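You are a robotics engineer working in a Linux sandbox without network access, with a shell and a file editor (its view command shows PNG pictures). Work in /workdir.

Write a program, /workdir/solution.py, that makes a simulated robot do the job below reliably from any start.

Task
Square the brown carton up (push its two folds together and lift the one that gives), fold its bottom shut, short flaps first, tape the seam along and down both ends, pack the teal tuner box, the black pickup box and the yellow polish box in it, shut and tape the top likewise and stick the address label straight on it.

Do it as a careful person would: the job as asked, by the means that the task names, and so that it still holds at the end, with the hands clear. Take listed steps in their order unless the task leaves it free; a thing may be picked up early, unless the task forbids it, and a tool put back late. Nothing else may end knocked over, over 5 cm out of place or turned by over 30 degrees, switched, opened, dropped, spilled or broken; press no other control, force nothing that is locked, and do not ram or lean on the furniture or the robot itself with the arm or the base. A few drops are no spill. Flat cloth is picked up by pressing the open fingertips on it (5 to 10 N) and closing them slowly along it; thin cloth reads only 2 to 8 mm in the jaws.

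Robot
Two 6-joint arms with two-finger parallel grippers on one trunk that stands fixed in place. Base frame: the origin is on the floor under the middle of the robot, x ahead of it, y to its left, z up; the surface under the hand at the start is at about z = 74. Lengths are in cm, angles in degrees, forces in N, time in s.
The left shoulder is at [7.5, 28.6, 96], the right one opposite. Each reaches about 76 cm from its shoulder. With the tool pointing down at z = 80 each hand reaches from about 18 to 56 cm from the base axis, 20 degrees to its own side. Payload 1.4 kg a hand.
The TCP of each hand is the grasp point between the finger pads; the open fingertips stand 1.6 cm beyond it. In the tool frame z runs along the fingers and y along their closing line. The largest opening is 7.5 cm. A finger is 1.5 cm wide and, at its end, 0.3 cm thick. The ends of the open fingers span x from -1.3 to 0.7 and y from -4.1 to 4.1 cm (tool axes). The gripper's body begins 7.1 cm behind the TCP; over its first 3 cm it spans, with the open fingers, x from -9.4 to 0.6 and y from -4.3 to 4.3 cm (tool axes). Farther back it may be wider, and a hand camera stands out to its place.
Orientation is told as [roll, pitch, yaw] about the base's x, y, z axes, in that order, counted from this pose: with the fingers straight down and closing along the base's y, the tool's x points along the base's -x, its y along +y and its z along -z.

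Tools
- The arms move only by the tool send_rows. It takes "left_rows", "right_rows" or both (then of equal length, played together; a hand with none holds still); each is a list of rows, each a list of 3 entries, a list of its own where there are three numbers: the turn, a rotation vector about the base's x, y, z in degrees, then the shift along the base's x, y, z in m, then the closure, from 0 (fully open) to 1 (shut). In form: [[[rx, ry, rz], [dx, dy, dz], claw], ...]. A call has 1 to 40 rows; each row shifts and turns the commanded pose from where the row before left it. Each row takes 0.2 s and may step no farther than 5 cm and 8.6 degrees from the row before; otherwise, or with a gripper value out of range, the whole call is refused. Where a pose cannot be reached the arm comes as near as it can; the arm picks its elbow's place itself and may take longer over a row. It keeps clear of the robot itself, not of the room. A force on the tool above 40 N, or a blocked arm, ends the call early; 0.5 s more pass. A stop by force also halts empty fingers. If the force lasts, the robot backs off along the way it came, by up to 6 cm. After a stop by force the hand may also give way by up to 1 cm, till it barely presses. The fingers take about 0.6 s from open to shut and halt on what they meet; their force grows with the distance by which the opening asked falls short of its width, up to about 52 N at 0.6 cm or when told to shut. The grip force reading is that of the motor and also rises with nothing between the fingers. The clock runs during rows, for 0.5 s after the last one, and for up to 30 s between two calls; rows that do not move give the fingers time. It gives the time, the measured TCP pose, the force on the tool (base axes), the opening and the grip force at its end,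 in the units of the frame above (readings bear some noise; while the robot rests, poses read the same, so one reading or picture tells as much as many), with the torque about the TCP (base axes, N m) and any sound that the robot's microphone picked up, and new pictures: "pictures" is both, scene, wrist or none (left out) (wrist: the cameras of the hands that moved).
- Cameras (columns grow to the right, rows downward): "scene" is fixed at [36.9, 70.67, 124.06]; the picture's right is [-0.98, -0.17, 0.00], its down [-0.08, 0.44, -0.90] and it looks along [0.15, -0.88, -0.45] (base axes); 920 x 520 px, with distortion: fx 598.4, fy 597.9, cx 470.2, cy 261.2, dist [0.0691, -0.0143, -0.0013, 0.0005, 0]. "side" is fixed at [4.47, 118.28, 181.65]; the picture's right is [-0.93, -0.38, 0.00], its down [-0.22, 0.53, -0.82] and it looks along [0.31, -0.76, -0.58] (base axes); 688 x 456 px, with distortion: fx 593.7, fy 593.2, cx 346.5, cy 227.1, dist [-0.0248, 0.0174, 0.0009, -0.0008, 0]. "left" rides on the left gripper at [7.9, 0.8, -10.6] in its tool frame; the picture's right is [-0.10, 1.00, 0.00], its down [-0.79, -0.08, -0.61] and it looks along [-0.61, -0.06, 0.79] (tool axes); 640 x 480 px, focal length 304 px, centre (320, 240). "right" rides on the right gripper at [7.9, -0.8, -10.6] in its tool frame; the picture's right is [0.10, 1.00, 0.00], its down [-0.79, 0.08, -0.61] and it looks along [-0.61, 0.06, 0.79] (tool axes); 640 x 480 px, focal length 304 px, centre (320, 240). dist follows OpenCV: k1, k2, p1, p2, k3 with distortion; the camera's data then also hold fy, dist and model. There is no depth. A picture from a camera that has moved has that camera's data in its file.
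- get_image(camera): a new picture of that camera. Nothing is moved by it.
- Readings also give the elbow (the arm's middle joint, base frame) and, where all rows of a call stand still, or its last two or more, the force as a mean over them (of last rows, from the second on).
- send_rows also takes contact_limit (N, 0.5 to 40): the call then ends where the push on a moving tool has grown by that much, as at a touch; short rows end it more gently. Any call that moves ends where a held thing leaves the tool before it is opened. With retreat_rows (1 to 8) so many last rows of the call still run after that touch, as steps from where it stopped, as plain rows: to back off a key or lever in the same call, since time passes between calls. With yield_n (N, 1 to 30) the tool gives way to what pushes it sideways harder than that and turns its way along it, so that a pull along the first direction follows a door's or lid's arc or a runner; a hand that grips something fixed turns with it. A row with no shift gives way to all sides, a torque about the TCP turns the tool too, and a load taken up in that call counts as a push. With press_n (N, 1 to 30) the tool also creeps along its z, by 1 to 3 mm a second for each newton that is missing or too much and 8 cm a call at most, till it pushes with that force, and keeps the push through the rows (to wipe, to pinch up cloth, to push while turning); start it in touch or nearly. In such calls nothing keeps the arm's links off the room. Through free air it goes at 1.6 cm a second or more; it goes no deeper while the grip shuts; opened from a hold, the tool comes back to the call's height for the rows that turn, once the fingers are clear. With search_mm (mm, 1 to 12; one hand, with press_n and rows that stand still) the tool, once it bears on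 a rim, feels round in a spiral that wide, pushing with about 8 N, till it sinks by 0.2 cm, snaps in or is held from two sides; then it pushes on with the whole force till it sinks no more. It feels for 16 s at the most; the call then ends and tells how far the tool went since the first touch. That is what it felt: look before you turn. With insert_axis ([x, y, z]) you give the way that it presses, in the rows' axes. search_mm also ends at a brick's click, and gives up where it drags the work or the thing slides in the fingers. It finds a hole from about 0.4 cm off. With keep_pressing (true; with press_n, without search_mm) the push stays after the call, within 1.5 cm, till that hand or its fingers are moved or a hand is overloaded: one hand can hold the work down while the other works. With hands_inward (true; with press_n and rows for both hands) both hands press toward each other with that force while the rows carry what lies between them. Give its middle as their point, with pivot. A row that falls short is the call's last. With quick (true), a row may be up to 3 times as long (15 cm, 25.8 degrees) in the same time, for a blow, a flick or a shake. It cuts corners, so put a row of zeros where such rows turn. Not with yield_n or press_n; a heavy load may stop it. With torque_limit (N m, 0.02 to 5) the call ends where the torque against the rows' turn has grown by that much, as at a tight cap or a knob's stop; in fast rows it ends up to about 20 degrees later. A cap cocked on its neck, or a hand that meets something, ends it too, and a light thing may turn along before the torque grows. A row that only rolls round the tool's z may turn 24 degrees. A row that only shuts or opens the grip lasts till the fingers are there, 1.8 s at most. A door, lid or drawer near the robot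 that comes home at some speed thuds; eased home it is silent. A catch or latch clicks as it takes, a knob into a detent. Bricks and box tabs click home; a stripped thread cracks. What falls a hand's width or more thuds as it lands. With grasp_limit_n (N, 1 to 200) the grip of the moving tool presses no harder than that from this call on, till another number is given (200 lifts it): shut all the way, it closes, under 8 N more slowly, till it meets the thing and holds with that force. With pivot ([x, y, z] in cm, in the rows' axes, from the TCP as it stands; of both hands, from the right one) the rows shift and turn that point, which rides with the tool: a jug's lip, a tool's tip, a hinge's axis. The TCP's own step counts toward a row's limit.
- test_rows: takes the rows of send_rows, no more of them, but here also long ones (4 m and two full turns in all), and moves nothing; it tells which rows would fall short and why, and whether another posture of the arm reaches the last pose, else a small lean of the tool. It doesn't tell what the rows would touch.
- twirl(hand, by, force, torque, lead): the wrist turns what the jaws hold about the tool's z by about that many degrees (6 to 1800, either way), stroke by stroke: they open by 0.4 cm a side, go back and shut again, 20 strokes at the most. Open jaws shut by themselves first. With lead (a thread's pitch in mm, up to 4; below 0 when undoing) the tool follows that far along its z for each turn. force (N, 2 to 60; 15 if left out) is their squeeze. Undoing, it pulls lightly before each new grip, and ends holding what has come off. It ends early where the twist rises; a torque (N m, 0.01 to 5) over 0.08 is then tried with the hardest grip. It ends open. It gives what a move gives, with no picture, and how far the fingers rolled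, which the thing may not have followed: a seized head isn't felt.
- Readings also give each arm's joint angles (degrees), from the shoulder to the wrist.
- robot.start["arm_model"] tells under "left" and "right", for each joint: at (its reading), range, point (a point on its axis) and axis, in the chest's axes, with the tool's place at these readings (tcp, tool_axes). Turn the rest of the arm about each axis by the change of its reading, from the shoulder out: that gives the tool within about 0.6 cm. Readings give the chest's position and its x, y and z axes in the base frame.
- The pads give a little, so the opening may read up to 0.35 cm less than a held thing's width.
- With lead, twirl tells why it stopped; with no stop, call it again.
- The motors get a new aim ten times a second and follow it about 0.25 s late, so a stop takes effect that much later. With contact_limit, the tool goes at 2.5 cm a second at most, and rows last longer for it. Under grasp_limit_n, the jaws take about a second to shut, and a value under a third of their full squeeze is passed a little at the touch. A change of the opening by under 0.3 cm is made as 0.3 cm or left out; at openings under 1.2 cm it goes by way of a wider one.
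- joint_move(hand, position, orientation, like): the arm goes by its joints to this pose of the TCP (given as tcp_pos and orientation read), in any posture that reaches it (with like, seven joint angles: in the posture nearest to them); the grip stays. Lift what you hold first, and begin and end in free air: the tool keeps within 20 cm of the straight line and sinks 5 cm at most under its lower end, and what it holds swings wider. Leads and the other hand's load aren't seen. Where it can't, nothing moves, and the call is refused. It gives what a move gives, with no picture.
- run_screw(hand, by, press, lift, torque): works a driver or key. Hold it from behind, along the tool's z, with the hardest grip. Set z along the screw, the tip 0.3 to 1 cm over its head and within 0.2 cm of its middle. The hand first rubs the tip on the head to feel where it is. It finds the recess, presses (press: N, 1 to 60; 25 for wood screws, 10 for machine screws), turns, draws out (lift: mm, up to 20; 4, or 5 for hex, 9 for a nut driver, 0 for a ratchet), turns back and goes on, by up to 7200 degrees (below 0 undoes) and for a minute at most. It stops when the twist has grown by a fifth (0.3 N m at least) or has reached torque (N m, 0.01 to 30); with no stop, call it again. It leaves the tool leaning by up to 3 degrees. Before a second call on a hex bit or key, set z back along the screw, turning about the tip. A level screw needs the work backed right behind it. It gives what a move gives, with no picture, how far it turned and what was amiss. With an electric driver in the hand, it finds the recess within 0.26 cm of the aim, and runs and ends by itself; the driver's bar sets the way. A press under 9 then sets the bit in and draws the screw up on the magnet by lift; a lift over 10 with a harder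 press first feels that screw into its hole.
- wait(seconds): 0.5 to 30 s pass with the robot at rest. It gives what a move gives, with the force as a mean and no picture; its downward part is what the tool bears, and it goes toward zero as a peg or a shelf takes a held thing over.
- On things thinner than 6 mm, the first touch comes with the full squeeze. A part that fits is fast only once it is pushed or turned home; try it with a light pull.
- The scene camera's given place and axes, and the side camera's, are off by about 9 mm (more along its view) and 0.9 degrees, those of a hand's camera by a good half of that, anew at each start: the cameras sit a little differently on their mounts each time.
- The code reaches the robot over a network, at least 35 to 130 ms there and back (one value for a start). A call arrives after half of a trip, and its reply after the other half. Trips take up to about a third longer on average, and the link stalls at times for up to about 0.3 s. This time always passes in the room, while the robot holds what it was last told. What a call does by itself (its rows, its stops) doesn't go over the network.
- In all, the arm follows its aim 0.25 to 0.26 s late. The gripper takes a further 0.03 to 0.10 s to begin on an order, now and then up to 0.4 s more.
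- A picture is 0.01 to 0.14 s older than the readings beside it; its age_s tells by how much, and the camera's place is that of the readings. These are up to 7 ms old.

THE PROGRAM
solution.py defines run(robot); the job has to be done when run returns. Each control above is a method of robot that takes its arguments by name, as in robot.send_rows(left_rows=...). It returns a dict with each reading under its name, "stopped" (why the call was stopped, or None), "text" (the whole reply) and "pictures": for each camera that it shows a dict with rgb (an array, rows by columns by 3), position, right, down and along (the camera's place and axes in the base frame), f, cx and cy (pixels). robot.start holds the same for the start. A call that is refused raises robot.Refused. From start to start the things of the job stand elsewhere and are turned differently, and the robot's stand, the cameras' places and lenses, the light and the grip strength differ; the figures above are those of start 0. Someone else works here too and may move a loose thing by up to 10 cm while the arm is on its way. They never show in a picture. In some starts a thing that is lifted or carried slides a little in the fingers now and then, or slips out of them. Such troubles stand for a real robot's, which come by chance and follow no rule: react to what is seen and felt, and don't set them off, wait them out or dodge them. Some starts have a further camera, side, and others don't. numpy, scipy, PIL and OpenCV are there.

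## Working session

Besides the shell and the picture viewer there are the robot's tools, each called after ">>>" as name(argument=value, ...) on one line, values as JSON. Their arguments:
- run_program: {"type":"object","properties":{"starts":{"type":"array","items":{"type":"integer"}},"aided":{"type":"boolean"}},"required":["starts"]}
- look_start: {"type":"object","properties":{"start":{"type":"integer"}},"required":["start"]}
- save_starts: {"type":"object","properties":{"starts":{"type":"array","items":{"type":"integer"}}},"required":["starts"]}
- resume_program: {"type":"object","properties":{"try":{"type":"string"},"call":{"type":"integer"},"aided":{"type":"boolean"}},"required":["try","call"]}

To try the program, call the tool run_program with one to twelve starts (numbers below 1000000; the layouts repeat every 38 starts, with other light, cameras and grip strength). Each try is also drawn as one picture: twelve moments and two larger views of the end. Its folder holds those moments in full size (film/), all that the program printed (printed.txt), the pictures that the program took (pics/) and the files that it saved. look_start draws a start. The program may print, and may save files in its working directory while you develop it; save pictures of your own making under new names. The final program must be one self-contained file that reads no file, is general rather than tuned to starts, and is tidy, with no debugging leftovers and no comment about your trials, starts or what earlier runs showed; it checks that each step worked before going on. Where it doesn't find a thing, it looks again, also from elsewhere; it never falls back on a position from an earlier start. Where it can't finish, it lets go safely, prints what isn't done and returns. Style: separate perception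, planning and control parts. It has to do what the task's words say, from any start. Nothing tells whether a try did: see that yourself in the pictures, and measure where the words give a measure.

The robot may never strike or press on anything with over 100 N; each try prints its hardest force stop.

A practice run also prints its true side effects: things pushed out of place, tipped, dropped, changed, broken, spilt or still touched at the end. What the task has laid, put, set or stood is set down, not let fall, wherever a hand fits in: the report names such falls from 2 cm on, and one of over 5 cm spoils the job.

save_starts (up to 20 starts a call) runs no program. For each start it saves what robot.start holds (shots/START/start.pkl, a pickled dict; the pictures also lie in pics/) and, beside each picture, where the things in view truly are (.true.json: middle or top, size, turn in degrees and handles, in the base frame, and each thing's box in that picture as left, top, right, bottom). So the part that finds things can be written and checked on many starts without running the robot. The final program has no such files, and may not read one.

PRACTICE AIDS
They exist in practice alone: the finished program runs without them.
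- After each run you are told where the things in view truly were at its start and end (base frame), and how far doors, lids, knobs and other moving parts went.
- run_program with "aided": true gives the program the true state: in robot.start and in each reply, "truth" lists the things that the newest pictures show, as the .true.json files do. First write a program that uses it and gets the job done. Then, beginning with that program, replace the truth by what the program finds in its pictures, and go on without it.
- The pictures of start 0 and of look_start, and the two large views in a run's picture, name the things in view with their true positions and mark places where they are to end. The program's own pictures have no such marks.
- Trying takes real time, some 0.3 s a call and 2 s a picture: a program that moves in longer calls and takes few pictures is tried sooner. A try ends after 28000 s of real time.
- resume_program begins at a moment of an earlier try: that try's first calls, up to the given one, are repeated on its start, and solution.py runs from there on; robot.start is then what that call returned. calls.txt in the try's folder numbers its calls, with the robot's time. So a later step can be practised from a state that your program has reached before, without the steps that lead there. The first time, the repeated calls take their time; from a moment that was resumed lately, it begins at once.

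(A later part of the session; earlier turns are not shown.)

```bash
cd /workdir && cat src/f2_boxes.py src/h4_packing.py src/e_fit.py src/e_things.py
```

```text
# ---------------------------------------------------------------- planning: the boxes and the label

BERTHS = {"teal tuner box": (3.9, 0.0, (12, 17, 22)), "black pickup box": (-3.8, 0.0, (12, 17, 22)),
          "yellow polish box": (-3.2, 3.5, (6, 11))}
FLOOR = 2 * CARD - SHUT_HEIGHT
BOX_PLAY = 1.7


def box_grasps(size):
    """Poses of the tool in a box's frame, with its jaws across the box and its fingers leaning from the camera's side."""
    for lean, along in itertools.product((0, 10, 20, 30, 40), (0, -1.5, 1.5, -3)):
        yield abs(lean - 15) / 100 + abs(along) / 8, Pose((along, 0, size[2] / 2 - 1.1), tool_axes(turn(Y, -lean) @ -Z, -X))


def berth_options(carton, name, grasp):
    """Ways to lower a box into the carton and to draw the open hand out. The hand leans away from the near wall."""
    (across, height, rolls), size = BERTHS[name], BOXES[name]
    side = np.sign(across)
    for along, roll, rise in itertools.product((1.5, 3, 4.2, 0), rolls, (0, 10, 20)):
        if abs(along) + size[0] / 2 > WALL_HALF[0] - 1:
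            continue
        edge = vec(along, across - side * size[1] / 2, FLOOR + height)
        berth = Pose((along, across, FLOOR + height + size[2] / 2)).turned(X, side * roll, edge)
        over = Pose((along / 2, across / 3, OPEN_HEIGHT + size[2] / 2 + 2), turn(Y, -rise))
        rim = Pose((along, across / 3, OPEN_HEIGHT - 4), turn(Y, -rise / 2))
        clear = berth.shifted(berth.R[:, 2] * (6 - height))
        way = [Aim(carton.pose @ pose @ grasp, gap=size[1]) for pose in (over, rim, clear, berth.toward(clear, 0.3), berth)]
        yield rise / 100 + roll / 60, way + [aim.changed(gap=size[1] + 1.0) for aim in way[::-1]]


def pick_options(box, grasp):
    """Ways to come down round a box; the hand may roll a little against it."""
    for half, roll in itertools.product((0, 180), (0, -10, 10, -20, 20)):
        pose = box.pose @ Pose((0, 0, abs(roll) / 40), turn(Z, half) @ turn(X, roll)) @ grasp
        around = Aim(pose, gap=min(FULL_GAP, box.size[1] + BOX_PLAY + abs(roll) / 20))
        yield abs(roll) / 12, [around.away(pose.R @ grasp.R.T @ Z * 5), around, around.changed(gap=box.size[1]).away(Z * 7)]


def plan_packing(room, carton, name, pose, other):
    """A grasp on a box, and the right hand's aims that pick it up and that put it into the carton."""
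    box = Block(pose, BOXES[name])
    beside = [block for near in BOXES if near != name for block in room.blocks.get(near, ())]
    best, plan = -math.inf, None
    for penalty, grasp in sorted(box_grasps(box.size), key=lambda option: option[0]):
        if 1.2 - penalty <= best:
            break
        conditions = dict(least=max(0.1, best + penalty), enough=1.2)
        ease, pick = room.rank("right", pick_options(box, grasp), other, ignore=(*BOXES, "table"), touched=[beside] * 3, **conditions)
        if pick:
            more, berth = room.rank("right", berth_options(carton, name, grasp), other, ignore=[CARTON], touched=[carton.blocks()] * 10, **conditions)
            if berth:
                best, plan = min(ease, more) - penalty, (grasp, pick, berth)
    if plan is None:
        raise Trouble(f"the hand has no room to take the {name}")
    return plan


def box_balls(size):
    return np.array([(x * (size[0] / 2 - 1.6), y * (size[1] / 2 - 1.6), 0, size[2] / 2 + 0.3) for x in np.linspace(-1, 1, 4) for y in (-1, 1)])


LABEL_HOLD = vec(-LABEL_SIZE[0] / 2 + 1.0, 0.0, 0.0)
PAD = vec(0.0, 0.0, 0.6)


def label_grasp(pitch, camera, swing=0):
    """The tool's pose in the label's frame, whose x leads from the free end along it. The jaws stand one over the other."""
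    axes = turn(Y, pitch) @ turn(Z, swing) @ tool_axes(X, camera * Y)
    return Pose(LABEL_HOLD - axes @ PAD, axes)


def peel_options(label, camera, swing):
    """Ways to take the label by its free end and draw it off the feeder."""
    for pitch in (10, 20, 30):
        around = Aim(label @ label_grasp(pitch, camera, swing), point=PAD, gap=2.4)
        along, held = label.R[:, 0], around.changed(gap=0.0)
        yield pitch / 40, [around.away(-around.pose.R[:, 2] * 4), around, held.away(Z * 1.5 - along * 2), held.away(Z * 8 - along * 6)]


def lay_options(spot, camera, swing):
    """Ways to lower the label on a spot, far end first, and to draw the jaws off it."""
    reach = LABEL_SIZE[0] / 2 - LABEL_HOLD[0] - 0.1
    for pitch in (24, 30, 36):
        aims = []
        for height, share in ((9.5, 0.0), (6.0, 0.0), (3.5, 0.3), (2.8 * math.sin(math.radians(pitch)) + 0.3, 1.0)):
            back = reach - math.sqrt(reach ** 2 - min(height, 6.0) ** 2)
            aims.append(Aim(spot @ label_grasp(20 + share * (pitch - 20), camera, swing).shifted(vec(back, 0, height)), point=PAD, gap=0.0))
        ajar = aims[-1].changed(gap=1.0)
        yield pitch / 60, aims + [ajar, ajar.away(spot.R @ vec(-3, 0, 0.6)), ajar.away(spot.R @ vec(-6, 0, 5))]


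def dab_options(spot, places, force=7.0):
    """Ways for the shut left hand to press on places of a spot, three aims for each."""
    for lean, azimuth, twist in itertools.product((10, 20, 30), range(-90, 91, 30), range(0, 360, 45)):
        axes = spot.R @ turn(Z, azimuth) @ turn(Y, lean) @ turn(Z, twist) @ TOOL_DOWN
        corner = vec(-0.3 - np.sign(round(axes[2, 0], 3)), 0, 1.6)
        down = [Aim.at(spot(*place, 0), axes, corner, -Z * force, 0.0) for place in places]
        yield lean / 40 + (corner[0] < 0) / 2, [aim for dab in down for aim in (dab.away(Z * 1.2), dab, dab.away(Z * 1.2))]


LABEL_OFFSET = 3.2
LABEL_BALLS = np.array([(x, y, -drop, 2.0) for x, drop in ((-1, 0.5), (3.5, 2.5)) for y in (-2, 2)])
DAB_ROWS = [[(x, y) for y in (0, -2.6, 2.6)] for x in (4.4, 1.5, -1.5, -4.4)]


def plan_label(room, carton, label, other):
    """The right hand's grasp on the label, its aims for peeling it, and the spot on one long flap where it is to lie."""
    best, plan, lid = -math.inf, None, [[carton.hull(SHUT_HEIGHT)]] * 7
    for camera, swing in itertools.product((1, -1), (0, -20, 20, -40, 40)):
        ease, peel = room.rank("right", peel_options(label, camera, swing), other, ignore=[LABEL], enough=2.0)
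        for half, side in itertools.product((0, 180), (1, -1)) if peel else ():
            spot = carton.pose @ Pose((0, side * LABEL_OFFSET, SHUT_HEIGHT), turn(Z, half))
            more = room.rank("right", lay_options(spot, camera, swing), ignore=[CARTON], touched=lid, least=0.2, enough=2.0)[0]
            if min(ease, more) - abs(swing) / 25 > best:
                best, plan = min(ease, more) - abs(swing) / 25, ((camera, swing), peel, spot)
    if plan is None:
        raise Trouble("the hand has no room to take it")
    return plan


def plan_laying(room, carton, spot, style):
    """The right hand's aims that lay the label, and the left hand's that press its far half on meanwhile."""
    lay = room.choose("right", lay_options(spot, *style), ignore=[CARTON], touched=[[carton.hull(SHUT_HEIGHT)]] * 7, least=0.2)
    holder = Sweep([aim.posture("right") for aim in lay[3:]])
    return lay, room.choose("left", dab_options(spot, [row[0] for row in DAB_ROWS[:2]]), holder, ignore=[CARTON])


# ---------------------------------------------------------------- control: the boxes and the label

BOX_GRIP = 25.0


class Packing(Skill):
    """Puts the boxes into the carton with the right hand."""

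    def pack(self, name):
        for _ in range(6):
            grasp, pick, berth = plan_packing(self.room, self.eyes.carton, name, self.eyes.places[name], self.arms.posture("left"))
            if self.pick_up(name, grasp, pick) and self.put_in(name, berth):
                return
        raise Trouble(f"the hand does not get hold of the {name}")

    def holds(self, name):
        return abs(self.arms.gap("right") - BOXES[name][1]) < 0.6

    def pick_up(self, name, grasp, aims):
        arms = self.arms
        arms.travel("right", aims[0])
        if not self.eyes.stays(name, "right"):
            return False
        arms.move({"right": aims[1]}, 1.2)
        arms.settle("right")
        arms.grip("right", 0.0, grasp_limit_n=BOX_GRIP)
        if not self.holds(name):
            arms.move({"right": aims[1]}, rest=2)
            arms.move({"right": aims[0]}, 1.5)
            return False
        self.eyes.forget(name)
        arms.load["right"] = placed(box_balls(BOXES[name]), grasp.inv())
        arms.move({"right": aims[2].changed(gap=0.0)}, 1.5)
        return True

    def put_in(self, name, aims):
        arms, down = self.arms, [aim.changed(gap=0.0) for aim in aims[:5]]
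        arms.travel("right", down[0])
        arms.move({"right": down[1:4]}, 1.5)
        arms.settle("right")
        arms.move({"right": down[4].changed(push=-Z * 3)}, 0.5)
        arms.grip("right", aims[5].gap + 0.2)
        arms.load["right"] = None
        arms.move({"right": aims[5:]}, 1.5)
        return True


class Labelling(Skill):
    """Peels the label off its feeder with the right hand and sticks it on the carton with both."""

    def peel(self):
        arms, eyes = self.arms, self.eyes
        for _ in range(4):
            style, aims, spot = plan_label(self.room, eyes.carton, eyes.places[LABEL], arms.posture("left"))
            arms.travel("right", aims[0])
            if not eyes.stays(LABEL, "right"):
                continue
            arms.settle("right")
            arms.move({"right": aims[1]}, 0.8)
            arms.settle("right")
            arms.grip("right", 0.0, grasp_limit_n=FULL_GRIP)
            arms.move({"right": aims[2]}, 0.5)
            arms.move({"right": aims[3]}, 0.8)
            arms.load["right"] = placed(LABEL_BALLS, label_grasp(20, *style).inv())
            return style, spot
        raise Trouble("the hand does not get hold of it")

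    def lay(self, style, spot):
        arms = self.arms
        lay, dabs = plan_laying(self.room, self.eyes.carton, spot, style)
        arms.travel("right", lay[0])
        arms.settle("right")
        arms.load["right"] = None
        arms.move({"right": lay[1:4]}, 0.8)
        arms.travel("left", dabs[0].away(Z * 2))
        arms.settle("left")
        arms.move({"left": dabs[:5]}, 0.8)
        arms.move({"right": lay[4]}, rest=2)
        arms.move({"right": lay[5]}, 0.6)
        arms.move({"right": lay[6], "left": dabs[5]}, 1.5)
        arms.travel("right", REST["right"])

    def press(self, spot):
        arms = self.arms
        dabs = self.room.choose("left", dab_options(spot, sum(DAB_ROWS, [])), arms.posture("right"), ignore=[CARTON])
        arms.travel("left", dabs[0].away(Z))
        arms.settle("left")
        arms.move({"left": dabs + [dabs[-1].away(Z * 4)]}, 0.8)


# ---------------------------------------------------------------- perception: fitting shapes to pictures

class Shape:
    """What a thing looks like: solid blocks, points on its edges with their directions, and points of known tints."""

    def __init__(self):
        self.blocks = []
        self.rims, self.runs, self.spots, self.tints = np.zeros((0, 3)), np.zeros((0, 3)), np.zeros((0, 3)), np.zeros(0, int)

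    def curve(self, points):
        points = np.asarray(points, float)
        self.rims, self.runs = np.vstack([self.rims, (points[1:] + points[:-1]) / 2]), np.vstack([self.runs, np.diff(points, axis=0)])
        return self

    def paint(self, points, tint):
        if tint:
            self.spots, self.tints = np.vstack([self.spots, points]), np.append(self.tints, [list(TINTS).index(tint)] * len(points))
        return self

    def solid(self, block, tint, spacing=1.0):
        """Adds a block, its edges and the tint of its faces."""
        self.blocks.append(block)
        for axis in range(3):
            along, first, second = np.roll(np.diag(block.size / 2), -axis, axis=0)
            count = int(block.size[axis] / spacing + 0.5)
            for a, b in itertools.product((1, -1), repeat=2) if count else ():
                self.curve(block.pose(np.outer(np.linspace(-1, 1, count + 1), along) + a * first + b * second))
            counts = [int(2 * np.linalg.norm(half) / (2 * spacing) + 0.5) for half in (first, second)]
            face = [a * first + b * second for a, b in itertools.product(*[(np.arange(n) * 2 + 1 - n) / max(n, 1) for n in counts])]
            for side in (1, -1) if face else ():
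                self.paint(block.pose(np.array(face) + side * along), tint)
        return self

    def shown(self, view, pose, screens=()):
        """Which of the edge points and of the tinted points neither the thing itself nor other blocks hide from a camera."""
        points, eye = np.vstack([self.rims, self.spots]), pose.inv()(view.pose.p)
        hidden = np.zeros(len(points), bool)
        for block in self.blocks + [screen.on(pose.inv()) for screen in screens]:
            hidden |= block.crossed(points, eye)
        return ~hidden[:len(self.rims)], ~hidden[len(self.rims):]


class Fit:
    """Moves a shape in the plane of its x and y axes till it agrees best with some views."""

    def __init__(self, shape, views, screens=()):
        self.shape, self.views, self.screens = shape, views, screens

    def votes(self, view, pose, moves, level):
        """What a view holds at the edge points and at the tinted points, for each move (x, y, turn) from a pose."""
        rims, spots = self.shape.shown(view, pose, self.screens)
        points = np.vstack([self.shape.rims[rims], self.shape.spots[spots]]).astype(np.float32)
        seen = view.pose.inv() @ pose
        run = view.pixels(seen(self.shape.rims[rims] + self.shape.runs[rims] / 10)) - view.pixels(seen(self.shape.rims[rims]))
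        across = edge_turn(run)
        turns, which = np.unique(moves[:, 2], return_inverse=True)
        turned = np.array([points @ (seen.R @ turn(Z, angle)).T for angle in turns], np.float32)
        pixels = view.pixels(turned[which] + (moves[:, :2] @ seen.R.T[:2] + seen.p).astype(np.float32)[:, None])
        return (view.read(view.edges(level), across, pixels[:, :len(across)]),
                view.read(view.tints(), self.shape.tints[spots], pixels[:, len(across):]))

    def scores(self, pose, moves=np.zeros((1, 3)), level=0):
        votes = [self.votes(view, pose, moves, level) for view in self.views]
        return sum(edges.sum(axis=1) + 0.5 * tints.sum(axis=1) for edges, tints in votes) / 100

    def best_move(self, pose, shifts, turns, level):
        moves = np.array(list(itertools.product(shifts, shifts, turns)), float)
        scores = self.scores(pose, moves, level)
        x, y, angle = moves[scores.argmax()]
        return scores.max(), pose @ Pose((x, y, 0), turn(Z, angle))

    def polish(self, pose, stages=((1, 0.45), (0, 0.2), (0, 0.08))):
        lever = np.linalg.norm(self.shape.rims[:, :2], axis=1).mean()
        for level, step in stages:
            steps = np.array((0, -1, 1, -2, 2)) * step
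            score, pose = self.best_move(pose, steps, np.degrees(steps / lever), level)
        return score, pose

    def search(self, guess, reach, swing):
        """The best pose within some cm and degrees of a guess."""
        lever = np.linalg.norm(self.shape.rims[:, :2], axis=1).mean()
        turns = np.linspace(-swing, swing, 2 * math.ceil(math.radians(swing) * lever / 0.9) + 1)
        shifts = np.arange(-math.ceil(reach), math.ceil(reach) + 1)
        rough = sorted((self.best_move(guess @ Pose(R=turn(Z, angle)), shifts, [0], 2) for angle in turns), key=lambda item: -item[0])
        return max((self.polish(pose) for _, pose in rough[:4]), key=lambda item: item[0])[1]

    def agreement(self, pose):
        """How well the edges and the tints are borne out, from -1 to 1 each."""
        votes = [self.votes(view, pose, np.zeros((1, 3)), 0) for view in self.views]
        return [float(part.sum()) / 100 / (np.count_nonzero(part) + 10) for part in map(np.hstack, zip(*votes))]


def best_views(shape, pose, views, count):
    """Those views that show most of a shape, and from near."""
    def worth(view):
        return view.sees(pose(shape.rims)).sum() / max(np.linalg.norm(view.pose.p - pose.p), 25) ** 0.7

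    return sorted(views, key=worth, reverse=True)[:count]


# ---------------------------------------------------------------- perception: how the things look, and where they lie

def ring(middle, radius, spacing=1.0):
    count = max(6, int(2 * math.pi * radius / spacing))
    return np.array([middle + turn(Z, 360 * k / count) @ X * radius for k in range(count + 1)])


def line(*corners, spacing=1.0):
    corners = np.array(corners, float)
    legs = [np.linspace(a, b, max(1, round(np.linalg.norm(b - a) / spacing)), endpoint=False) for a, b in zip(corners, corners[1:])]
    return np.vstack(legs + [corners[-1:]])


def flat_carton_shape():
    """The flat carton's upper layer; the frame lies on the table under the middle of the front wall."""
    shape = Shape()
    shape.curve(line((-11, -4.7, 0.6), (-11, 4.7, 0.6))).curve(line((27, -5.1, 1.2), (27, 5.1, 1.2)))
    for s in (1, -1):
        shape.curve(line((-10.7, s * 4.7, 0.6), (-10.7, s * 12.8, 0.6), (4.7, s * 12.8, 1.2), (4.7, s * 5.1, 1.2), spacing=1.2))
        shape.curve(line((5.3, s * 5.1, 1.2), (5.3, s * 13.2, 1.2), (26.7, s * 13.2, 1.2), (26.7, s * 5.1, 1.2), spacing=1.2))
    return shape.paint([(x, y, 1.0) for x in np.linspace(-9, 25, 8) for y in (-11, -4, 4, 11)], "card")


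def gun_shape():
    top, shape = Z * 2.5, Shape()
    shape.blocks = [Block(Pose(ROLL), (7.6, 7.6, 4.8)), Block(Pose(ROLL, turn(Z, 45)), (7.6, 7.6, 4.8))]
    for middle, radius in ((ROLL, 5.4), (ROLL, 3.7), (ROLLER, ROLLER_RADIUS)):
        shape.curve(ring(middle + top, radius))
    for middle, radius, tint in ((ROLL, 4.6, "tape"), (ROLL, 2.4, "red"), (ROLLER, 0.5, "dark")):
        shape.paint(ring(middle + top, radius, 1.5)[1:], tint)
    return shape.solid(Block(Pose((-8.7, HANDLE_Y, 0)), (12.7, 2.0, 2.7)), "red")


def label_shape():
    return Shape().solid(Block(Pose(), LABEL_SIZE), "white", 0.8).solid(FEEDER, "dark", 1.3)


class Thing:
    """Something that lies level: its looks, the space it takes, the height of its frame, and the headings that it may have."""

    def __init__(self, shape, blocks, height, headings):
        self.shape, self.blocks, self.height, self.headings = shape, blocks or shape.blocks, TABLE_Z + height, headings


THINGS = {CARTON: Thing(flat_carton_shape(), [FLAT_CARTON], 0, range(-150, -29, 3)),
          GUN: Thing(gun_shape(), GUN_BLOCKS, GUN_WIDTH / 2, range(0, 360, 8)),
          LABEL: Thing(label_shape(), None, LABEL_HEIGHT, range(0, 360, 12)),
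          **{name: Thing(Shape().solid(Block(Pose(), size), tint, 0.8), None, size[2] / 2, range(0, 180, 12))
             for (name, size), tint in zip(BOXES.items(), ("teal", "dark", "yellow"))}}
SOUND_FIT = 0.2
SOUND_CARTON = 0.07
MAP_STEP = 0.6
MAP_PLACES = np.stack(np.meshgrid(np.arange(8, 85, MAP_STEP), np.arange(-62, 58, MAP_STEP), [0], indexing="ij"), axis=-1)[:, :, 0]


def level_maps(views, height):
    """Seen from above at a height: how well the views agree on each tint, and on an edge in each direction."""
    tints, edges, seen = 0, 0, 2.0
    for view in views:
        pixels = view.project(MAP_PLACES + Z * height)
        tint = view.read(view.tints(), slice(None), pixels).astype(np.float32)
        tints, seen = tints + tint, seen + tint.any(axis=0)
        layers = []
        for k in range(EDGE_TURNS):
            run = view.project(MAP_PLACES + Z * height + turn(Z, 180 * k / EDGE_TURNS) @ X / 10) - pixels
            layers.append(view.read(view.edges(1), edge_turn(run), pixels))
        edges = edges + np.array(layers, np.float32)
    return tints / seen, edges / seen


def sightings(thing, views, table, count):
    """The likeliest poses of a thing anywhere on the table, from how its top matches the views."""
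    shape = thing.shape
    top = shape.rims[:, 2].max()
    tints, edges = level_maps(views, thing.height + top - 0.2)
    rims, spots = shape.rims[:, 2] > top - 1.3, shape.spots[:, 2] > top - 1.3
    reach = int(np.linalg.norm(shape.rims[:, :2], axis=1).max() / MAP_STEP) + 2
    tints = np.array([tint - cv2.blur(tint, (2 * reach, 2 * reach)) for tint in tints])
    layers = np.pad(np.concatenate([edges, tints / 2]), ((0, 0), (reach, reach), (reach, reach)))
    rows, columns = MAP_PLACES.shape[:2]
    scores = np.zeros((len(thing.headings), rows, columns), np.float32)
    for score, heading in zip(scores, thing.headings):
        runs = shape.runs[rims] @ turn(Z, heading).T
        kinds = np.r_[np.rint(np.arctan2(runs[:, 1], runs[:, 0]) / np.pi * EDGE_TURNS) % EDGE_TURNS, EDGE_TURNS + shape.tints[spots]]
        cells = np.rint(np.vstack([shape.rims[rims], shape.spots[spots]]) @ turn(Z, heading).T / MAP_STEP) + reach
        for kind, (i, j, _) in zip(kinds.astype(int), cells.astype(int)):
            score += layers[kind, i:i + rows, j:j + columns]
    scores[:, table.distances(MAP_PLACES + Z * (TABLE_Z - 5)) > -1] = -np.inf
    for _ in range(count):
        k, i, j = np.unravel_index(scores.argmax(), scores.shape)
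        yield Pose(MAP_PLACES[i, j] + Z * thing.height, turn(Z, thing.headings[k]))
        scores[:, max(0, i - 5):i + 6, max(0, j - 5):j + 6] = -np.inf


def find(thing, views, table, screens=()):
    """The pose of a thing that the views bear out best, or None."""
    best, found = SOUND_FIT, None
    for guess in sightings(thing, views, table, 6):
        fit = Fit(thing.shape, best_views(thing.shape, guess, views, 6), screens)
        pose = fit.search(guess, 1, 8)
        edges, tints = fit.agreement(pose)
        if edges > best and tints > -0.2:
            best, found = edges, pose
        if best > 1.5 * SOUND_FIT:
            break
    return found


def find_table(views):
    """The table's top, from its near edge and its right end."""
    edges, xs, ys = level_maps(views, TABLE_Z)[1], MAP_PLACES[:, 0, 0], MAP_PLACES[0, :, 1]
    near = xs[np.argmax(edges[EDGE_TURNS // 2][:, np.abs(ys) < 40].mean(axis=1) - 100 * ((xs < 12) | (xs > 42)))]
    right = ys[np.argmax(edges[0][(xs > near) & (xs < near + 45)].mean(axis=0) - 100 * (ys > -35))]
    return Block(Pose((near + 50, right + 100, TABLE_Z - 20)), (100, 200, 40))


def find_leaflet(views, table):
    """The pose of the foot of the instruction board that leans behind the carton."""
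    shape, guess = Shape().solid(LEAFLET, "white", 1.5), Pose((table.corners()[0, 0] + 38, 0, TABLE_Z))
    return Fit(shape, best_views(shape, guess, views, 8)).search(guess, 14, 26)


def carton_shape(carton, short=0.0, long=0.0):
    shape = Shape()
    for block in carton.blocks(short, long):
        shape.solid(block, None, 1.5)
    return shape


def fit_carton(build, guess, views, flaps, screens, reach, swing, shears):
    """Fits the carton that build makes for each shear. Returns its level frame, its shear and how well the views bear them out."""
    def fit(shear):
        return Fit(carton_shape(build(shear), *flaps), views, screens)

    _, pose, shear = max(((*fit(shear).polish(fit(shear).search(guess, reach, swing)), shear) for shear in shears), key=lambda item: item[0])
    for step in (4, 2, 1) if len(shears) > 1 else ():
        _, pose, shear = max(((*fit(near).polish(pose, ((0, 0.25), (0, 0.1))), near) for near in (shear, shear - step, shear + step)),
                             key=lambda item: item[0])
    return pose, shear, fit(shear).agreement(pose)[0]
```

```bash
cd /workdir && cat dev.py ed.py m.sh q.sh lg.sh exp/clampsee.py; ls runs | tail -20; df -h /workdir | tail -1
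```

```text
# offline helpers
import json, pickle, glob, os, sys
for _f in ('a_kin','b_body','c_calib','c_view','d_things','e_fit','e_things','f_plan','f2_asquare','f2_flaps','f2_gun','f2_clamp','f2_boxes','g_ctl','g_eyes'): exec(open(f'/workdir/src/{_f}.py').read())
np.set_printoptions(precision=2, suppress=True, linewidth=200)
def load(path):
    d=json.load(open(path[:-4]+'.json')); d['rgb']=cv2.imread(path)[:,:,::-1].copy(); return d
def campose(d):
    M=np.array([d['right'],d['down'],d['along']],float).T
    return Pose(d['position'],Rotation.from_matrix(M).as_matrix())
def proj(d,pts,P=None):
    P=P or campose(d); c=P.inv()(np.asarray(pts,float))
    return np.stack([d['f']*c[...,0]/c[...,2]+d['cx'],d['f']*c[...,1]/c[...,2]+d['cy']],-1)
def truth(i):
    th={}
    for f in glob.glob(f'/workdir/shots/{i}/pics/*.true.json'):
        for t in json.load(open(f))['things']: th[t['name']]=t
    return th
def draw(im,uv,col=(255,0,0),closed=True):
    cv2.polylines(im,[np.round(np.asarray(uv)*16).astype(np.int32)],closed,col,1,cv2.LINE_AA,4)
def save(im,name='/workdir/pics/m.png'): cv2.imwrite(name,im[:,:,::-1])
def grid(ims,cols,w=None):
    if w: ims=[cv2.resize(i,(w,int(i.shape[0]*w/i.shape[1])),interpolation=cv2.INTER_AREA) for i in ims]
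    h=max(i.shape[0] for i in ims); ww=max(i.shape[1] for i in ims); rows=(len(ims)+cols-1)//cols
    M=np.zeros((rows*h,cols*ww,3),np.uint8)
    for k,i in enumerate(ims): M[(k//cols)*h:(k//cols)*h+i.shape[0],(k%cols)*ww:(k%cols)*ww+i.shape[1]]=i
    return M
CAL35 = {"left": [1.13, 0.67, -0.4, -1.34, -0.39, 0.25, -0.31, -0.08, -0.2, 0.37, 0.11, 0.01, -0.06, -0.95], "right": [-0.48, 0.64, 0.02, 1.0, 1.12, -4.56, 0.05, 0.21, 0.12, 0.08, 0.16, -0.14, -0.4, -1.23]}
def replies(run):
    f=open(f'/workdir/runs/{run}/replies.pkl','rb'); out=[]
    while True:
        try: out.append(pickle.load(f))
        except EOFError: return out
def projd(d,pts):
    c=campose(d).inv()(np.asarray(pts,float))
    return cv2.projectPoints(c,np.zeros(3),np.zeros(3),np.array([[d['f'],0,d['cx']],[0,d.get('fy',d['f']),d['cy']],[0,0,1]]),np.array(d.get('dist',[0]*5),float))[0][:,0]
def why(room, hand, aim, other=None, load=None, touched=(), ignore=(), lim=2):
    if joint_margin(hand, aim.pose) < -50: return 'far'
    p = aim.posture(hand, load); pts, rad = p.outline[:, :3], p.outline[:, 3]
    g = {f'{n}'[:6]+str(k): (b.distances(pts) - rad) for n, bs in list(room.blocks.items()) + [('t',touched)] if n not in ignore for k, b in enumerate(bs)}
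    g = {n: (round(float(d.min()), 1), int(d.argmin())) for n, d in g.items() if d.min() < lim}
    if joint_margin(hand, aim.pose)<5*lim: g['q']=p.q.round().astype(int).tolist()
    if ball_gap(p.front, p.upper_arm) - 1.5<lim: g['own']=round(ball_gap(p.front, p.upper_arm) - 1.5, 1)
    if other and ball_gap(p.bulk, other.bulk)<lim: g['other']=round(ball_gap(p.bulk, other.bulk), 1)
    return g
def true_carton(T):
    c = T["brown carton"]; w = [t for n, t in T.items() if n.endswith("wall")]
    w = T.get("brown carton left wall") or w[0]
    ey = -unit(w["axis"]); ang = 180 - w["now"] if "back" in w["name"] else w["now"]
    ex = turn(Z, c["yaw"]) @ X; ex = unit(ex - ey * (ex @ ey)); ez = np.cross(ex, ey); a = math.radians(ang)
    return Pose(np.array(c["centre"]) + ez * (0.17 + 8 * math.sin(a)) + ex * 8 * math.cos(a), np.column_stack([ex, -ez, ey]))
def tool_of(r, h): return ArmModel(h, CAL35[h]).tool(np.delete(np.array(r[h + "_joint angles"], float), 2))
STARTS69=(1,3,8,12,14,21,23,28,29,33,34,37)
def survey(run):
    data,T=pickle.load(open(f'/workdir/runs/{run}/survey.pkl','rb')); fs=sorted(glob.glob(f'/workdir/runs/{run}/pics/*.png'))
    fs=[f for f in fs if not os.path.basename(f).startswith('000') and f.endswith(('left.png','right.png'))][:len(data)]
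    return [View(h,dict(rgb=cv2.imread(f)[:,:,::-1],f=ff,cx=c[0]+.5,cy=c[1]+.5),q,7.5,ArmModel(h),(),31) for (h,q,ff,c),f in zip(data,fs)],T

def calibrated(s,run='069'):
    V,T=survey(f'{run}_start{s}'); e,poses,pts=pickle.load(open(f'/workdir/runs/{run}_start{s}/cal.pkl','rb'))
    for v,(p,R) in zip(V,poses): v.pose=Pose(p,R); v.mask(ArmModel(v.hand,e[v.hand]))
    return V,T,{h:ArmModel(h,e[h]) for h in e},pts

def overlay(v,shape,pose,zoom=None,size=400,screens=()):
    r,sp=shape.shown(v,pose,screens); P=v.project(pose(shape.rims[r])); ok=v.sees(pose(shape.rims[r]))
    Q=P[ok] if ok.sum()>3 else P; c=np.clip((Q.min(0)+Q.max(0))/2,0,(640,480)); half=min(320,(Q.max(0)-Q.min(0)).max()/2+12); k=size/2/half
    im=np.where(v.free[...,None]>0,v.rgb,v.rgb//2+np.uint8([0,0,90]))
    im=cv2.warpAffine(im,np.array([[k,0,size/2-k*c[0]],[0,k,size/2-k*c[1]]]),(size,size),flags=cv2.INTER_CUBIC)
    for p in (P-c)*k+size/2: cv2.circle(im,tuple(np.rint(np.clip(p,-999,9999)*4).astype(int).tolist()),4,(0,255,0),-1,cv2.LINE_AA,2)
    return im

def ortho(V,P,xr,yr,res=0.1,stat=np.nanmedian):
    xs,ys=np.meshgrid(np.arange(*xr,res),np.arange(yr[1],yr[0],-res)); G=P(np.stack([xs,ys,xs*0],-1)); st=[]
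    for v in V:
        uv=v.project(G).astype(np.float32); ok=cv2.remap(v.free,uv[...,0],uv[...,1],0)>0; im=cv2.remap(v.rgb,uv[...,0],uv[...,1],1).astype(np.float32); im[~ok]=np.nan; st.append(im)
    import warnings; warnings.simplefilter('ignore')
    return np.nan_to_num(stat(st,0)).astype(np.uint8)
def gridl(im,xr,yr,res,step=2):
    for x in range(int(np.ceil(xr[0]/step))*step,int(xr[1]),step):
        u=int((x-xr[0])/res); im[:6,u]=255; cv2.putText(im,str(x),(u-6,18),0,.35,(255,255,255))
    for y in range(int(np.ceil(yr[0]/step))*step,int(yr[1]),step):
        u=int((yr[1]-y)/res)-1; im[u,:6]=255; cv2.putText(im,str(y),(8,u+3),0,.35,(255,255,255))
    return im
def layout(i):
    """true poses of a layout; table and leaflet from a survey where there is one"""
    T=truth(i)
    for run in sorted(glob.glob(f'/workdir/runs/*_start{i}/survey.pkl')): T={**pickle.load(open(run,'rb'))[1],**T}
    worlds=[pickle.load(open(p,'rb')) for p in sorted(glob.glob(f'/workdir/runs/*_start{i}/world.pkl'))[:1]]
    for F,t in worlds: T={**t,**T}
    f=lambda n,z,dy=0: Pose((*T[n]['centre'][:2],TABLE_Z+z),turn(Z,T[n]['yaw']+dy)) if n in T else None
    W={CARTON:f('brown carton',0),GUN:f('red tape gun',2.9),LABEL:f('address label',7.5,90),**{n:f(n,BOXES[n][2]/2) for n in BOXES}}
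    p=f'/workdir/runs/069_start{i}/found.pkl'
    for F in [pickle.load(open(p,'rb'))] if os.path.exists(p) else [w[0] for w in worlds]: W['leaflet']=Pose(*F['leaflet']); W['table']=F['table']
    return W

def room_of(W):
    room=Room()
    for n in THINGS: room.put(n,W[n])
    e=W.get('table',(W[GUN].p[0]-20,W[GUN].p[1]-77)); room.bound(Block(Pose((e[0]+50,e[1]+100,54)),(100,200,40)),W.get('leaflet',Pose((e[0]+41,e[1]+49,74))),W[GUN]); return room
FULL=[i for i in range(38) if all(layout(i)[n] is not None for n in THINGS)]
def state(run, step):
    G={}; exec(open('/workdir/src/x_dev.py').read().split('def _data')[0].replace('open("log.txt", "w")','None'), globals())
    return unplain(pickle.load(open(f'/workdir/runs/{run}/{step}.pkl','rb')))
def tools(run, step, n):
    M=state(run,step)['arms']['models']; r=[x for x in replies(run) if x[0]==n][0][1]
    return {h:M[h].tool(np.delete(np.array(r[h+'_joint angles'],float),2)) for h in SIDE}, r

def shots(run):
    f=open(f'/workdir/runs/{run}/shots.pkl','rb'); out=[]
    files=[p for p in sorted(glob.glob(f'/workdir/runs/{run}/pics/*.png')) if p.endswith(('left.png','right.png')) and not os.path.basename(p).startswith('000')]
    while True:
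        try: out.append(pickle.load(f))
        except EOFError: return list(zip(out[::-1], files[::-1]))[::-1]
def view_of(d, p):
    return View(d['hand'], dict(rgb=cv2.imread(p)[:,:,::-1], f=d['f'], cx=d['centre'][0]+.5, cy=d['centre'][1]+.5), d['readings'], d['gap'], ArmModel(d['hand'], d['errors']), d['balls'])
def sub(path, old, new, n=1):
    path = '/workdir/src/' + path + '.py' if '/' not in path and '.' not in path else path
    s = open(path).read(); assert s.count(old) >= 1, (path, old[:80]); open(path, 'w').write(s.replace(old, new) if n == 0 else s.replace(old, new, n))
def between(path, a, b, new):
    path = '/workdir/src/' + path + '.py'
    s = open(path).read(); i = s.index(a); j = s.index(b, i) if b else len(s); open(path, 'w').write(s[:i] + new + s[j:])
def app(path, new): open('/workdir/src/' + path + '.py', 'a').write(new)
#!/bin/bash
# mock on two cores: m.sh [layouts...]
cd /workdir; export OMP_NUM_THREADS=1
if [ $# = 0 ]; then A=h0; B=h1; else A=""; B=""; k=0; for i in "$@"; do if [ $((k%2)) = 0 ]; then A="$A $i"; else B="$B $i"; fi; k=$((k+1)); done; fi
M=a python3 mock.py $A > /tmp/a.txt 2>&1 &
if [ -n "$B" ]; then M=b python3 mock.py $B > /tmp/b.txt 2>&1; else : > /tmp/b.txt; fi; wait
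cat /tmp/a.txt /tmp/b.txt | grep -v "^trouble in\|^all done" | sed 's/all done//; s/trouble in \([a-z_0-9]*\) .*/\1/' | tr -d '"' | sed -z 's/\n    robot time/ t/g' | cut -c1-260
#!/bin/bash
# q.sh RUN [FROM] : logs of all starts of a run without the move lines
for d in /workdir/runs/$1_start*; do echo "--- ${d##*start}"; sed -n "/${2:-== square_up}/,/${3:-XXXX}/p" $d/log.txt | grep -v "^#" | grep -v "${X:-zzzz}" | sed 's/  */ /g; s/\[ /[/g; s/\. / /g; s/\.\]/]/g' | cut -c1-${W:-150}; done
#!/bin/bash
# lg.sh RUN START FROM [TO] : part of a log, compact
sed -n "/$3/,/${4:-XXXX}/p" /workdir/runs/$1_start$2/log.txt | sed 's/  */ /g; s/\[ /[/g; s/\. / /g; s/\.\]/]/g' | cut -c1-${W:-150}
exec(open('/workdir/dev.py').read())
np.set_printoptions(precision=1)
def full_carton(T):
    """frame in the middle: x to the right wall, y to the back wall, z to the bottom flaps; from the freshest wall"""
    ws=sorted((t for k,t in T.items() if k.endswith('wall')),key=lambda t:-t['n']); w=ws[0]; ang=180-w['now'] if 'back' in w['name'] else w['now']
    a=math.radians(ang); u=vec(math.cos(a),math.sin(a))*16.33
    loc={'back':u,'left':vec(-11.17,0)+u/2,'right':vec(11.17,0)+u/2}[w['name'].split()[2]]
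    ez=unit(w['axis']); d=np.array(w['centre'])-T['brown carton']['centre']; d=unit(d-ez*(d@ez))
    ex=turn(ez,-math.degrees(math.atan2(loc[1],loc[0])))@d; R=np.column_stack([ex,np.cross(ez,ex),ez])
    return Pose(np.array(T['brown carton']['centre'])+R@vec(*u/2,0),R),ang
def see(run,step,ns):
    S=state(run,step); M=S['arms']['models']
    for n,r,T in replies(run):
        if n in ns:
            K,ang=full_carton(T); K=K.shifted(S['offset']); a=math.radians(ang)
            P={h:K.inv()@M[h].tool(np.delete(np.array(r[h+'_joint angles'],float),2)) for h in SIDE}
            def onwall(h,pts):
                p=P[h](pts); s=p[...,1]/math.sin(a); out=(p[...,0]-s*math.cos(a))*-SIDE[h]*math.sin(a)-11.34*math.sin(a); return np.stack([out,s,p[...,2]],-1)
            near=lambda h:(lambda q:q[np.argmin(q[:,0]+100*((abs(q[:,1])>8.3)|(abs(q[:,2])>13)))])(onwall(h,HOUSING))
            print(n,K.p,'tilt',round(math.degrees(math.asin(K.R[2,2]))),'roll',round(math.degrees(math.asin(K.R[2,0]))),'wall',round(ang),*[onwall(h,vec(0.7,0,1.6)) for h in SIDE],'housing',*[near(h)[0].round(1) for h in SIDE],r.get('heard') or '')
if __name__=='__main__':
    for a in sys.argv[1:]:
        run,lo,hi=a.split(':'); see(run,'stand_up',range(int(lo),int(hi)+1))
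069_start3
069_start33
069_start34
069_start37
069_start8
070_start14
070_start2
070_start3
070_start6
071_start14
071_start2
071_start3
071_start6
072_start14
072_start2
072_start21
072_start3
072_start6
073_start6
074_start6
/dev/vda        252G  3.4G   78G   5% /
```

```bash
cd /workdir && ./lg.sh 072 14 "== stand_up" "== fold" | grep -v "^ TRUE\|agree [0-9\[]" | cut -c1-130 | tail -42; python3 exp/clampsee.py 072_start14:100:121
```

```text
#79 t157 l [34.1 8.7 100.8] F5 g0.0 w 86.1 
#81 t159 r [33.5 -14.6 99.7] F2 g0.0 w 86.1 
 facing [5 -5 7] [4 7 6]
 carry [37.9 -4.1] 63 -> [41 2] 38 goal [41 2] 38 cpu 0.9
#83 t166 l [41.4 10.1 81.2] F2 g0.0 w 86.1 
#84 t169 r [28.5 -15.1 82.4] F2 g0.0 w 86.1 
#85 t170 l [40.4 8.6 81.1] F3 g0.0 r [29.3 -13.8 82.2] F3 g0.0 w 86.1 
#86 t171 l [40.4 8.7 81 ] F3 g0.0 w 86.1 
#87 t172 r [29.4 -13.7 82.3] F1 g0.0 w 86.1 
#88 t172 r [29.2 -13.7 82.2] F1 g0.0 w 86.1 
#89 t174 l [39.6 8 81.1] F5 g0.0 r [29.6 -12.9 82.5] F6 g0.0 w 95.6 
#90 t177 l [38.2 8.1 91.1] F4 g0.0 r [30.4 -12.2 92.5] F1 g0.0 w 111.4 
#91 t179 l [40.8 10.8 90.6] F2 g0.0 r [28.8 -15.6 91.4] F3 g0.0 w 85.7 
#92 t183 l [32.1 6.8 101.1] F2 g0.0 w 85.7 
#94 t186 r [31.8 -16.2 99.7] F1 g0.0 w 85.7 
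 facing [7 0 7] [4 7 6]
 carry [36.7 -4.3] 61 -> [41 2] 38 goal [41 2] 38 cpu 0.97
#96 t193 l [40.7 9.6 80.8] F2 g0.0 w 85.7 
#97 t196 r [26.9 -14.9 82.4] F1 g0.0 w 85.7 
#98 t197 l [39.9 8.3 80.8] F1 g0.0 r [27.7 -13.4 82.3] F2 g0.0 w 85.7 
#99 t198 l [39.9 8.4 80.7] F3 g0.0 r [27.8 -13.6 82.2] F2 g0.0 w 85.7 
#100 t200 l [39.1 7.8 80.9] F5 g0.0 r [28.2 -12.8 82.5] F7 g0.0 w 93.0 
#101 t203 l [38.4 8.1 90.7] F6 g0.0 r [28.4 -13 91.5] F4 g0.0 w 96.8 
#102 t206 l [44.3 9.3 93.8] F3 g0.0 r [30.6 -9.7 94 ] F7 g0.0 w 97.2 
#103 t208 l [49.9 10 92.3] F4 g0.0 r [32.7 -5.9 91.5] F7 g0.0 w 93.5 
#104 t210 l [52.1 11.9 91.6] F6 g0.0 r [30.5 -7.9 91.1] F2 g0.0 w 90.9 
#105 t214 l [34.9 14.3 104.9] F3 g0.0 w 90.9 
#107 t217 r [35.1 -10.1 104.9] F3 g0.0 w 90.9 
 facing [6 6 6] [5 -5 7]
 carry [39.3 4.3] 35 -> [41 2] 38 goal [41 2] 38 cpu 0.62
#109 t223 l [50.2 13.2 89.4] F6 g0.0 w 90.9 
#110 t230 r [27.8 -4 90.6] F2 g0.0 w 90.9 
#111 t231 l [49 12.3 89.3] F7 g0.0 r [29.1 -3 90.7] F2 g0.0 w 90.9 
#112 t232 r [28.9 -3 90.5] F2 g0.0 w 90.9 
#113 t233 r [29 -3 90.3] F2 g0.0 w 90.9 
#114 t235 l [48.4 11.8 89.5] F10 g0.0 r [30 -2.7 90.5] F8 g0.0 w 90.7 
#115 t236 l [48.9 10.8 90.8] F4 g0.0 r [31.1 -4.3 91.4] F6 g0.0 w 90.7 
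#116 t238 l [49.6 9.8 89.6] F5 g0.0 r [32 -5.6 90.3] F7 g0.0 w 90.8 
#117 t240 l [51.8 11.9 89.8] F7 g0.0 r [29.7 -7.2 90.2] F3 g0.0 w 90.8 
#118 t243 l [35.1 14.4 104.6] F1 g0.0 w 90.8 
#120 t248 r [29.7 -6.4 104.3] F3 g0.0 w 90.8 
== fold from call 121 cpu 38
100 [36.6 -4.  82.4] tilt 1 roll 1 wall 93 [-0.4 -1.2  4.3] [ 0.  -0.1  3.9] housing 5.8 4.0 
101 [35.8 -3.7 89. ] tilt 44 roll 0 wall 97 [-0.4 -1.4  4.3] [ 0.1 -0.3  3.9] housing 5.9 2.8 
102 [36.4  0.6 90.1] tilt 71 roll 2 wall 97 [-0.4 -1.4  4.1] [ 0.1 -0.1  3.6] housing 6.3 2.3 
103 [40.7  3.  88.2] tilt 77 roll 0 wall 94 [-0.4 -1.2  4. ] [0.1 0.1 3.5] housing 5.6 2.2 
104 [39.5  4.4 87.1] tilt 90 roll 0 wall 91 [2.5 0.7 4.7] [2.9 3.8 4. ] housing 7.9 5.9 
105 [39.5  4.4 87.1] tilt 90 roll 0 wall 91 [-10.  -10.8  18.1] [2.9 3.8 4. ] housing -14.3 6.0 
107 [39.5  4.4 87.1] tilt 90 roll 0 wall 91 [-10.  -10.8  18.1] [ 1.2  8.4 18.1] housing -14.4 -1.7 
109 [39.5  4.4 87.1] tilt 90 roll 0 wall 91 [ 2.  -0.7  3.1] [ 1.2  8.4 18.1] housing 5.1 -1.7 
110 [39.5  4.4 87.1] tilt 90 roll 0 wall 91 [ 2.  -0.6  3.2] [2.5 0.7 3.2] housing 5.1 6.2 
111 [39.5  4.4 87.1] tilt 90 roll 0 wall 91 [ 0.5 -0.6  3. ] [0.9 0.7 3.2] housing 3.6 4.6 
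112 [39.5  4.4 87.1] tilt 90 roll 0 wall 91 [ 0.5 -0.6  3. ] [1.  0.6 3. ] housing 3.6 4.6 
113 [39.5  4.4 87.1] tilt 90 roll 0 wall 91 [ 0.5 -0.6  3. ] [1.  0.7 2.8] housing 3.6 4.6 
114 [39.8  4.1 87.1] tilt 90 roll 0 wall 91 [-0.4 -0.5  3.2] [0.  0.1 3.1] housing 3.0 4.1 
115 [40.4  3.1 88.2] tilt 83 roll -1 wall 91 [-0.3 -0.6  3.2] [0.  0.2 3. ] housing 4.0 4.0 
116 [41.5  1.6 87.3] tilt 89 roll -1 wall 91 [-0.3 -0.6  2.9] [-0.  -0.   2.8] housing 3.2 3.9 
117 [41.5  1.6 87.1] tilt 90 roll 0 wall 91 [ 2.7 -0.8  3.5] [ 2.8 -0.4  2.7] housing 6.7 6.6 
118 [41.5  1.6 87.1] tilt 90 roll 0 wall 91 [ -8.5 -14.1  17.9] [ 2.7 -0.3  2.8] housing -12.1 6.6 
120 [41.5  1.6 87.1] tilt 90 roll 0 wall 91 [ -8.6 -14.1  17.9] [ 3.  -0.7 17.4] housing -12.1 3.5 
```

```bash
cd /workdir && cat mock.py | head -80; cat mock_more.py | head -60
```

```text
#!/usr/bin/env python3
# dry run of solution.py without physics or pictures: mock.py LAYOUT...   (eyes return what is expected)
import sys, os, pickle, numpy as np, time, glob, json
D = {}; exec(open('/workdir/dev.py').read(), D)
work = f'/tmp/mock{os.environ.get("M", "")}'; os.makedirs(work, exist_ok=True); os.chdir(work)
for lay in (D['FULL'] if sys.argv[1] == 'all' else D['FULL'][int(sys.argv[1][1])::2] if sys.argv[1][0] == 'h' else map(int, sys.argv[1:])):
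    G = {'__name__': 'solution'}; exec(compile(open('/workdir/solution.py').read(), 'solution.py', 'exec'), G)
    Pose, from_rpy, to_rpy, from_rotvec, inverse, Block = (G[k] for k in 'Pose from_rpy to_rpy from_rotvec inverse Block'.split())
    r = pickle.load(open(f'/workdir/shots/{lay}/start.pkl', 'rb')); W = {k: Pose(v.p, v.R) if hasattr(v, 'R') else v for k, v in D['layout'](lay).items()}
    class Robot:
        class Refused(Exception): pass
        def __init__(s):
            s.r = dict(r, truth=[], stopped=None, text='', pictures={}); s.start = dict(s.r); s.width = {'left': 0, 'right': 0}
            s.P = {h: Pose(r[h + '_tcp_pos'], from_rpy(r[h + '_orientation'])) for h in ('left', 'right')}
        def send_rows(s, **k):
            for h in s.P:
                rows = k.get(h + '_rows')
                if not rows: continue
                assert 1 <= len(rows) <= 40
                for w, d, c in rows:
                    assert np.linalg.norm(w) <= 8.6 and np.linalg.norm(d) <= 0.05 and 0 <= c <= 1
                    s.P[h] = Pose(s.P[h].p + 100 * np.array(d), from_rotvec(w) @ s.P[h].R)
                n = len(rows)
                s.r.update({h + '_tcp_pos': list(s.P[h].p), h + '_orientation': list(to_rpy(s.P[h].R)), h + '_joint angles': list(np.insert(inverse(h, s.P[h]), 2, 0)), h + '_finger_gap': round(7.5 * (1 - c), 2)})
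            s.r['t'] += 0.2 * n + 0.6
            return dict(s.r)
        def get_image(s, camera): return dict(s.r, pictures={camera: dict(rgb=np.zeros((480, 640, 3), np.uint8), f=304, cx=320, cy=240)})
        def wait(s, **k): return dict(s.r)
    e = W.get('table', (W['tape gun'].p[0] - 20, W['tape gun'].p[1] - 77))
    G.update(match_features=lambda v: None, calibrate=lambda v, m: {h: G['ArmModel'](h) for h in G['SIDE']}, find_table=lambda v: Block(Pose((e[0] + 50, e[1] + 100, 54)), (100, 200, 40)),
             find_leaflet=lambda v, t: W.get('leaflet', Pose((e[0] + 41, e[1] + 49, 74))), find=lambda th, *a: W[[n for n, t in G['THINGS'].items() if t is th][0]],
             fit_carton=lambda build, guess, *a: (guess, 0, 1))
    G['Eyes'].locate = lambda s, name, views: s.places[name]
    G['Arms'].pose = lambda s, h: s.aim[h].pose if h in getattr(s, 'aim', {}) else s.models[h].tool(s.readings(h))
    G['Squaring'].spread = lambda s: 36.4; G['Carrying'].spread = lambda s: 22.3
    exec(open('/workdir/mock_more.py').read(), G)
    t = time.time(); R = Robot(); print(lay, end=' '); G['run'](R); print('    robot time', round(R.r['t'] - r['t']), 'cpu', round(time.time() - t), [l for l in open('log.txt') if l.startswith('!!')], flush=True)
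    os.rename('log.txt', f'log{lay}.txt')
Taping.holds = lambda s: s.arms.gap("left") < 1
Packing.holds = lambda s, n: True
if os.environ.get("WHY"):
    _D = {}; exec(open('/workdir/dev.py').read(), _D)
    _choose = Room.choose
    def choose(s, hand, options, *others, **c):
        options = list(options)
        try: return _choose(s, hand, options, *others, **c)
        except Trouble:
            e, aims = s.rank(hand, options, *others, **{**c, 'least': -100})
            aims = sum(aims.values(), []) if isinstance(aims, dict) else aims
            print("\n  no room", hand, round(e, 1), traceback.extract_stack()[-2].name)
            for k, a in enumerate(aims):
                o = others[0] if others else None
                o = o[k] if isinstance(o, list) else o
                w = _D['why'](s, hand, a, o, others[1] if len(others) > 1 else None, c['touched'][k] if c.get('touched') else (), c.get('ignore', ()), c.get('least', 0.8) + 0.01)
                if w: print("    ", k, a.place.round(1), w)
            raise
    Room.choose = choose
```

```bash
cd /workdir && W=260 ./lg.sh 072 21 "== square_up" | grep -v "agree [0-9\[]" | head -70
```

```text
== square_up from call 52 cpu 16
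#53 t84 l [29.8 15.1 82.3] F2 g0.0 w 2.0 
#54 t86 r [32.2 -21.1 83.4] F2 g7.5 w 2.0 
 note brown carton [28.2 2.9] -82 err [-0.1 0.1] 0.6
 note brown carton [28.2 2.7] -83 err [-0.1 -0.1] 0.5
#57 t88 l [29.7 15 77 ] F3 g0.0 r [32.1 -20.9 77.3] F2 g7.5 w 2.0 left hand out of reach, approached as far as the arm can: row 6 (row 6: the arm would meet the robot's body; short by 1.1 cm and 0.0 degrees)
#58 t89 l [29.6 15 76.9] F2 g0.0 r [32.1 -20.8 77.1] F2 g7.5 w 2.0 left hand out of reach, approached as far as the arm can: row 1 (row 1: the arm would meet the robot's body; short by 0.5 cm and 0.0 degrees)
#59 t95 l [33.9 13.7 74.6] F24 g0.0 r [36.4 -20 76.4] F8 g7.5 w 2.1 
#60 t101 l [33.8 14 74.6] F35 g0.0 r [35.9 -18.4 84 ] F16 g7.5 w 2.1 
 spread 37.21
 TRUE [29.2 -5.1 76.9] 95.1 up 90 wall 2.1 B [0, 0, 0, 0] T [0, 0, 0, 0]
 spread 37.21
 TRUE [29.2 -5.1 76.9] 95.1 up 90 wall 2.1 B [0, 0, 0, 0] T [0, 0, 0, 0]
#63 t104 r [36.5 -20.8 76.1] F2 g7.5 w 2.1 
#64 t105 l [34 13.4 75 ] F4 g0.0 w 2.0 
#65 t106 r [36.7 -20.9 76.2] F2 g7.5 w 2.0 
#66 t107 l [33.9 13.7 80.6] F2 g0.0 r [36.5 -20.9 82.1] F2 g7.5 w 2.0 
#67 t109 l [29.7 15.2 82.1] F3 g0.0 w 2.0 
#68 t110 r [31.8 -20.9 83.4] F2 g7.5 w 2.0 
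 note brown carton [28.4 2.2] -85 err [-0.2 -0.1] 0.2
 note brown carton [28.2 2.7] -83 err [-0.4 0.4] 2.5
#71 t113 l [29.6 14.8 77 ] F3 g0.0 r [32.1 -21 77.5] F2 g7.5 w 2.0 left hand out of reach, approached as far as the arm can: row 6 (row 6: the arm would meet the robot's body; short by 1.1 cm and 0.0 degrees)
#72 t114 l [29.6 14.8 77 ] F3 g0.0 r [32.1 -20.8 77.2] F1 g7.5 w 2.0 left hand out of reach, approached as far as the arm can: row 1 (row 1: the arm would meet the robot's body; short by 0.6 cm and 0.0 degrees)
#73 t119 l [34.2 14.3 74.2] F16 g0.0 r [36.2 -19.4 76.7] F4 g7.5 w 2.0 
#74 t125 l [34.2 14.3 74.2] F15 g0.0 r [35.4 -14.3 85.5] F2 g7.5 w 2.0 
 spread 33.6
 TRUE [29 -5.2 74.6] 95.8 up 90 wall 2.0 B [0, 0, 0, 0] T [0, 0, 0, 0]
#76 t131 l [35.3 6.9 76.2] F2 g0.0 r [33.4 -4.1 89.4] F4 g7.5 w 2.0 
#77 t134 l [33.1 21.9 91.2] F2 g0.0 r [33.6 -5.5 89.3] F1 g7.5 w 2.0 
#78 t137 r [32.9 2.2 83.5] F4 g7.5 w 2.0 
#79 t143 r [36 -14.5 95.5] F3 g7.5 w 2.0 
#80 t145 l [27.9 6.1 101.1] F1 g0.0 w 2.0 
#82 t147 r [27.8 -16.1 101.2] F2 g7.5 w 2.0 
 SEEN [32.4 -5.3 81.9] 96.5 shear 18 agree -0.02 views 2 cpu 0.95
 TRUE [28.9 -5.8 74.6] 95.1 up 90 wall 2.0 B [0, 0, 0, 0] T [0, 0, 0, 0]
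#84 t150 l [21.5 4 106.8] F2 g0.0 w 2.0 
#86 t154 r [18.2 -11.5 105.2] F1 g7.5 w 2.0 
 TRUE [28.9 -5.8 74.6] 95.1 up 90 wall 2.0 B [0, 0, 0, 0] T [0, 0, 0, 0]
!! TROUBLE the carton is not as it should be ['square_up:2241', 'true_up:1899', 'tube:1841', 'inspect:1831']
 TRUE [28.9 -5.8 74.6] 95.1 up 90 wall 2.0 B [0, 0, 0, 0] T [0, 0, 0, 0]
```

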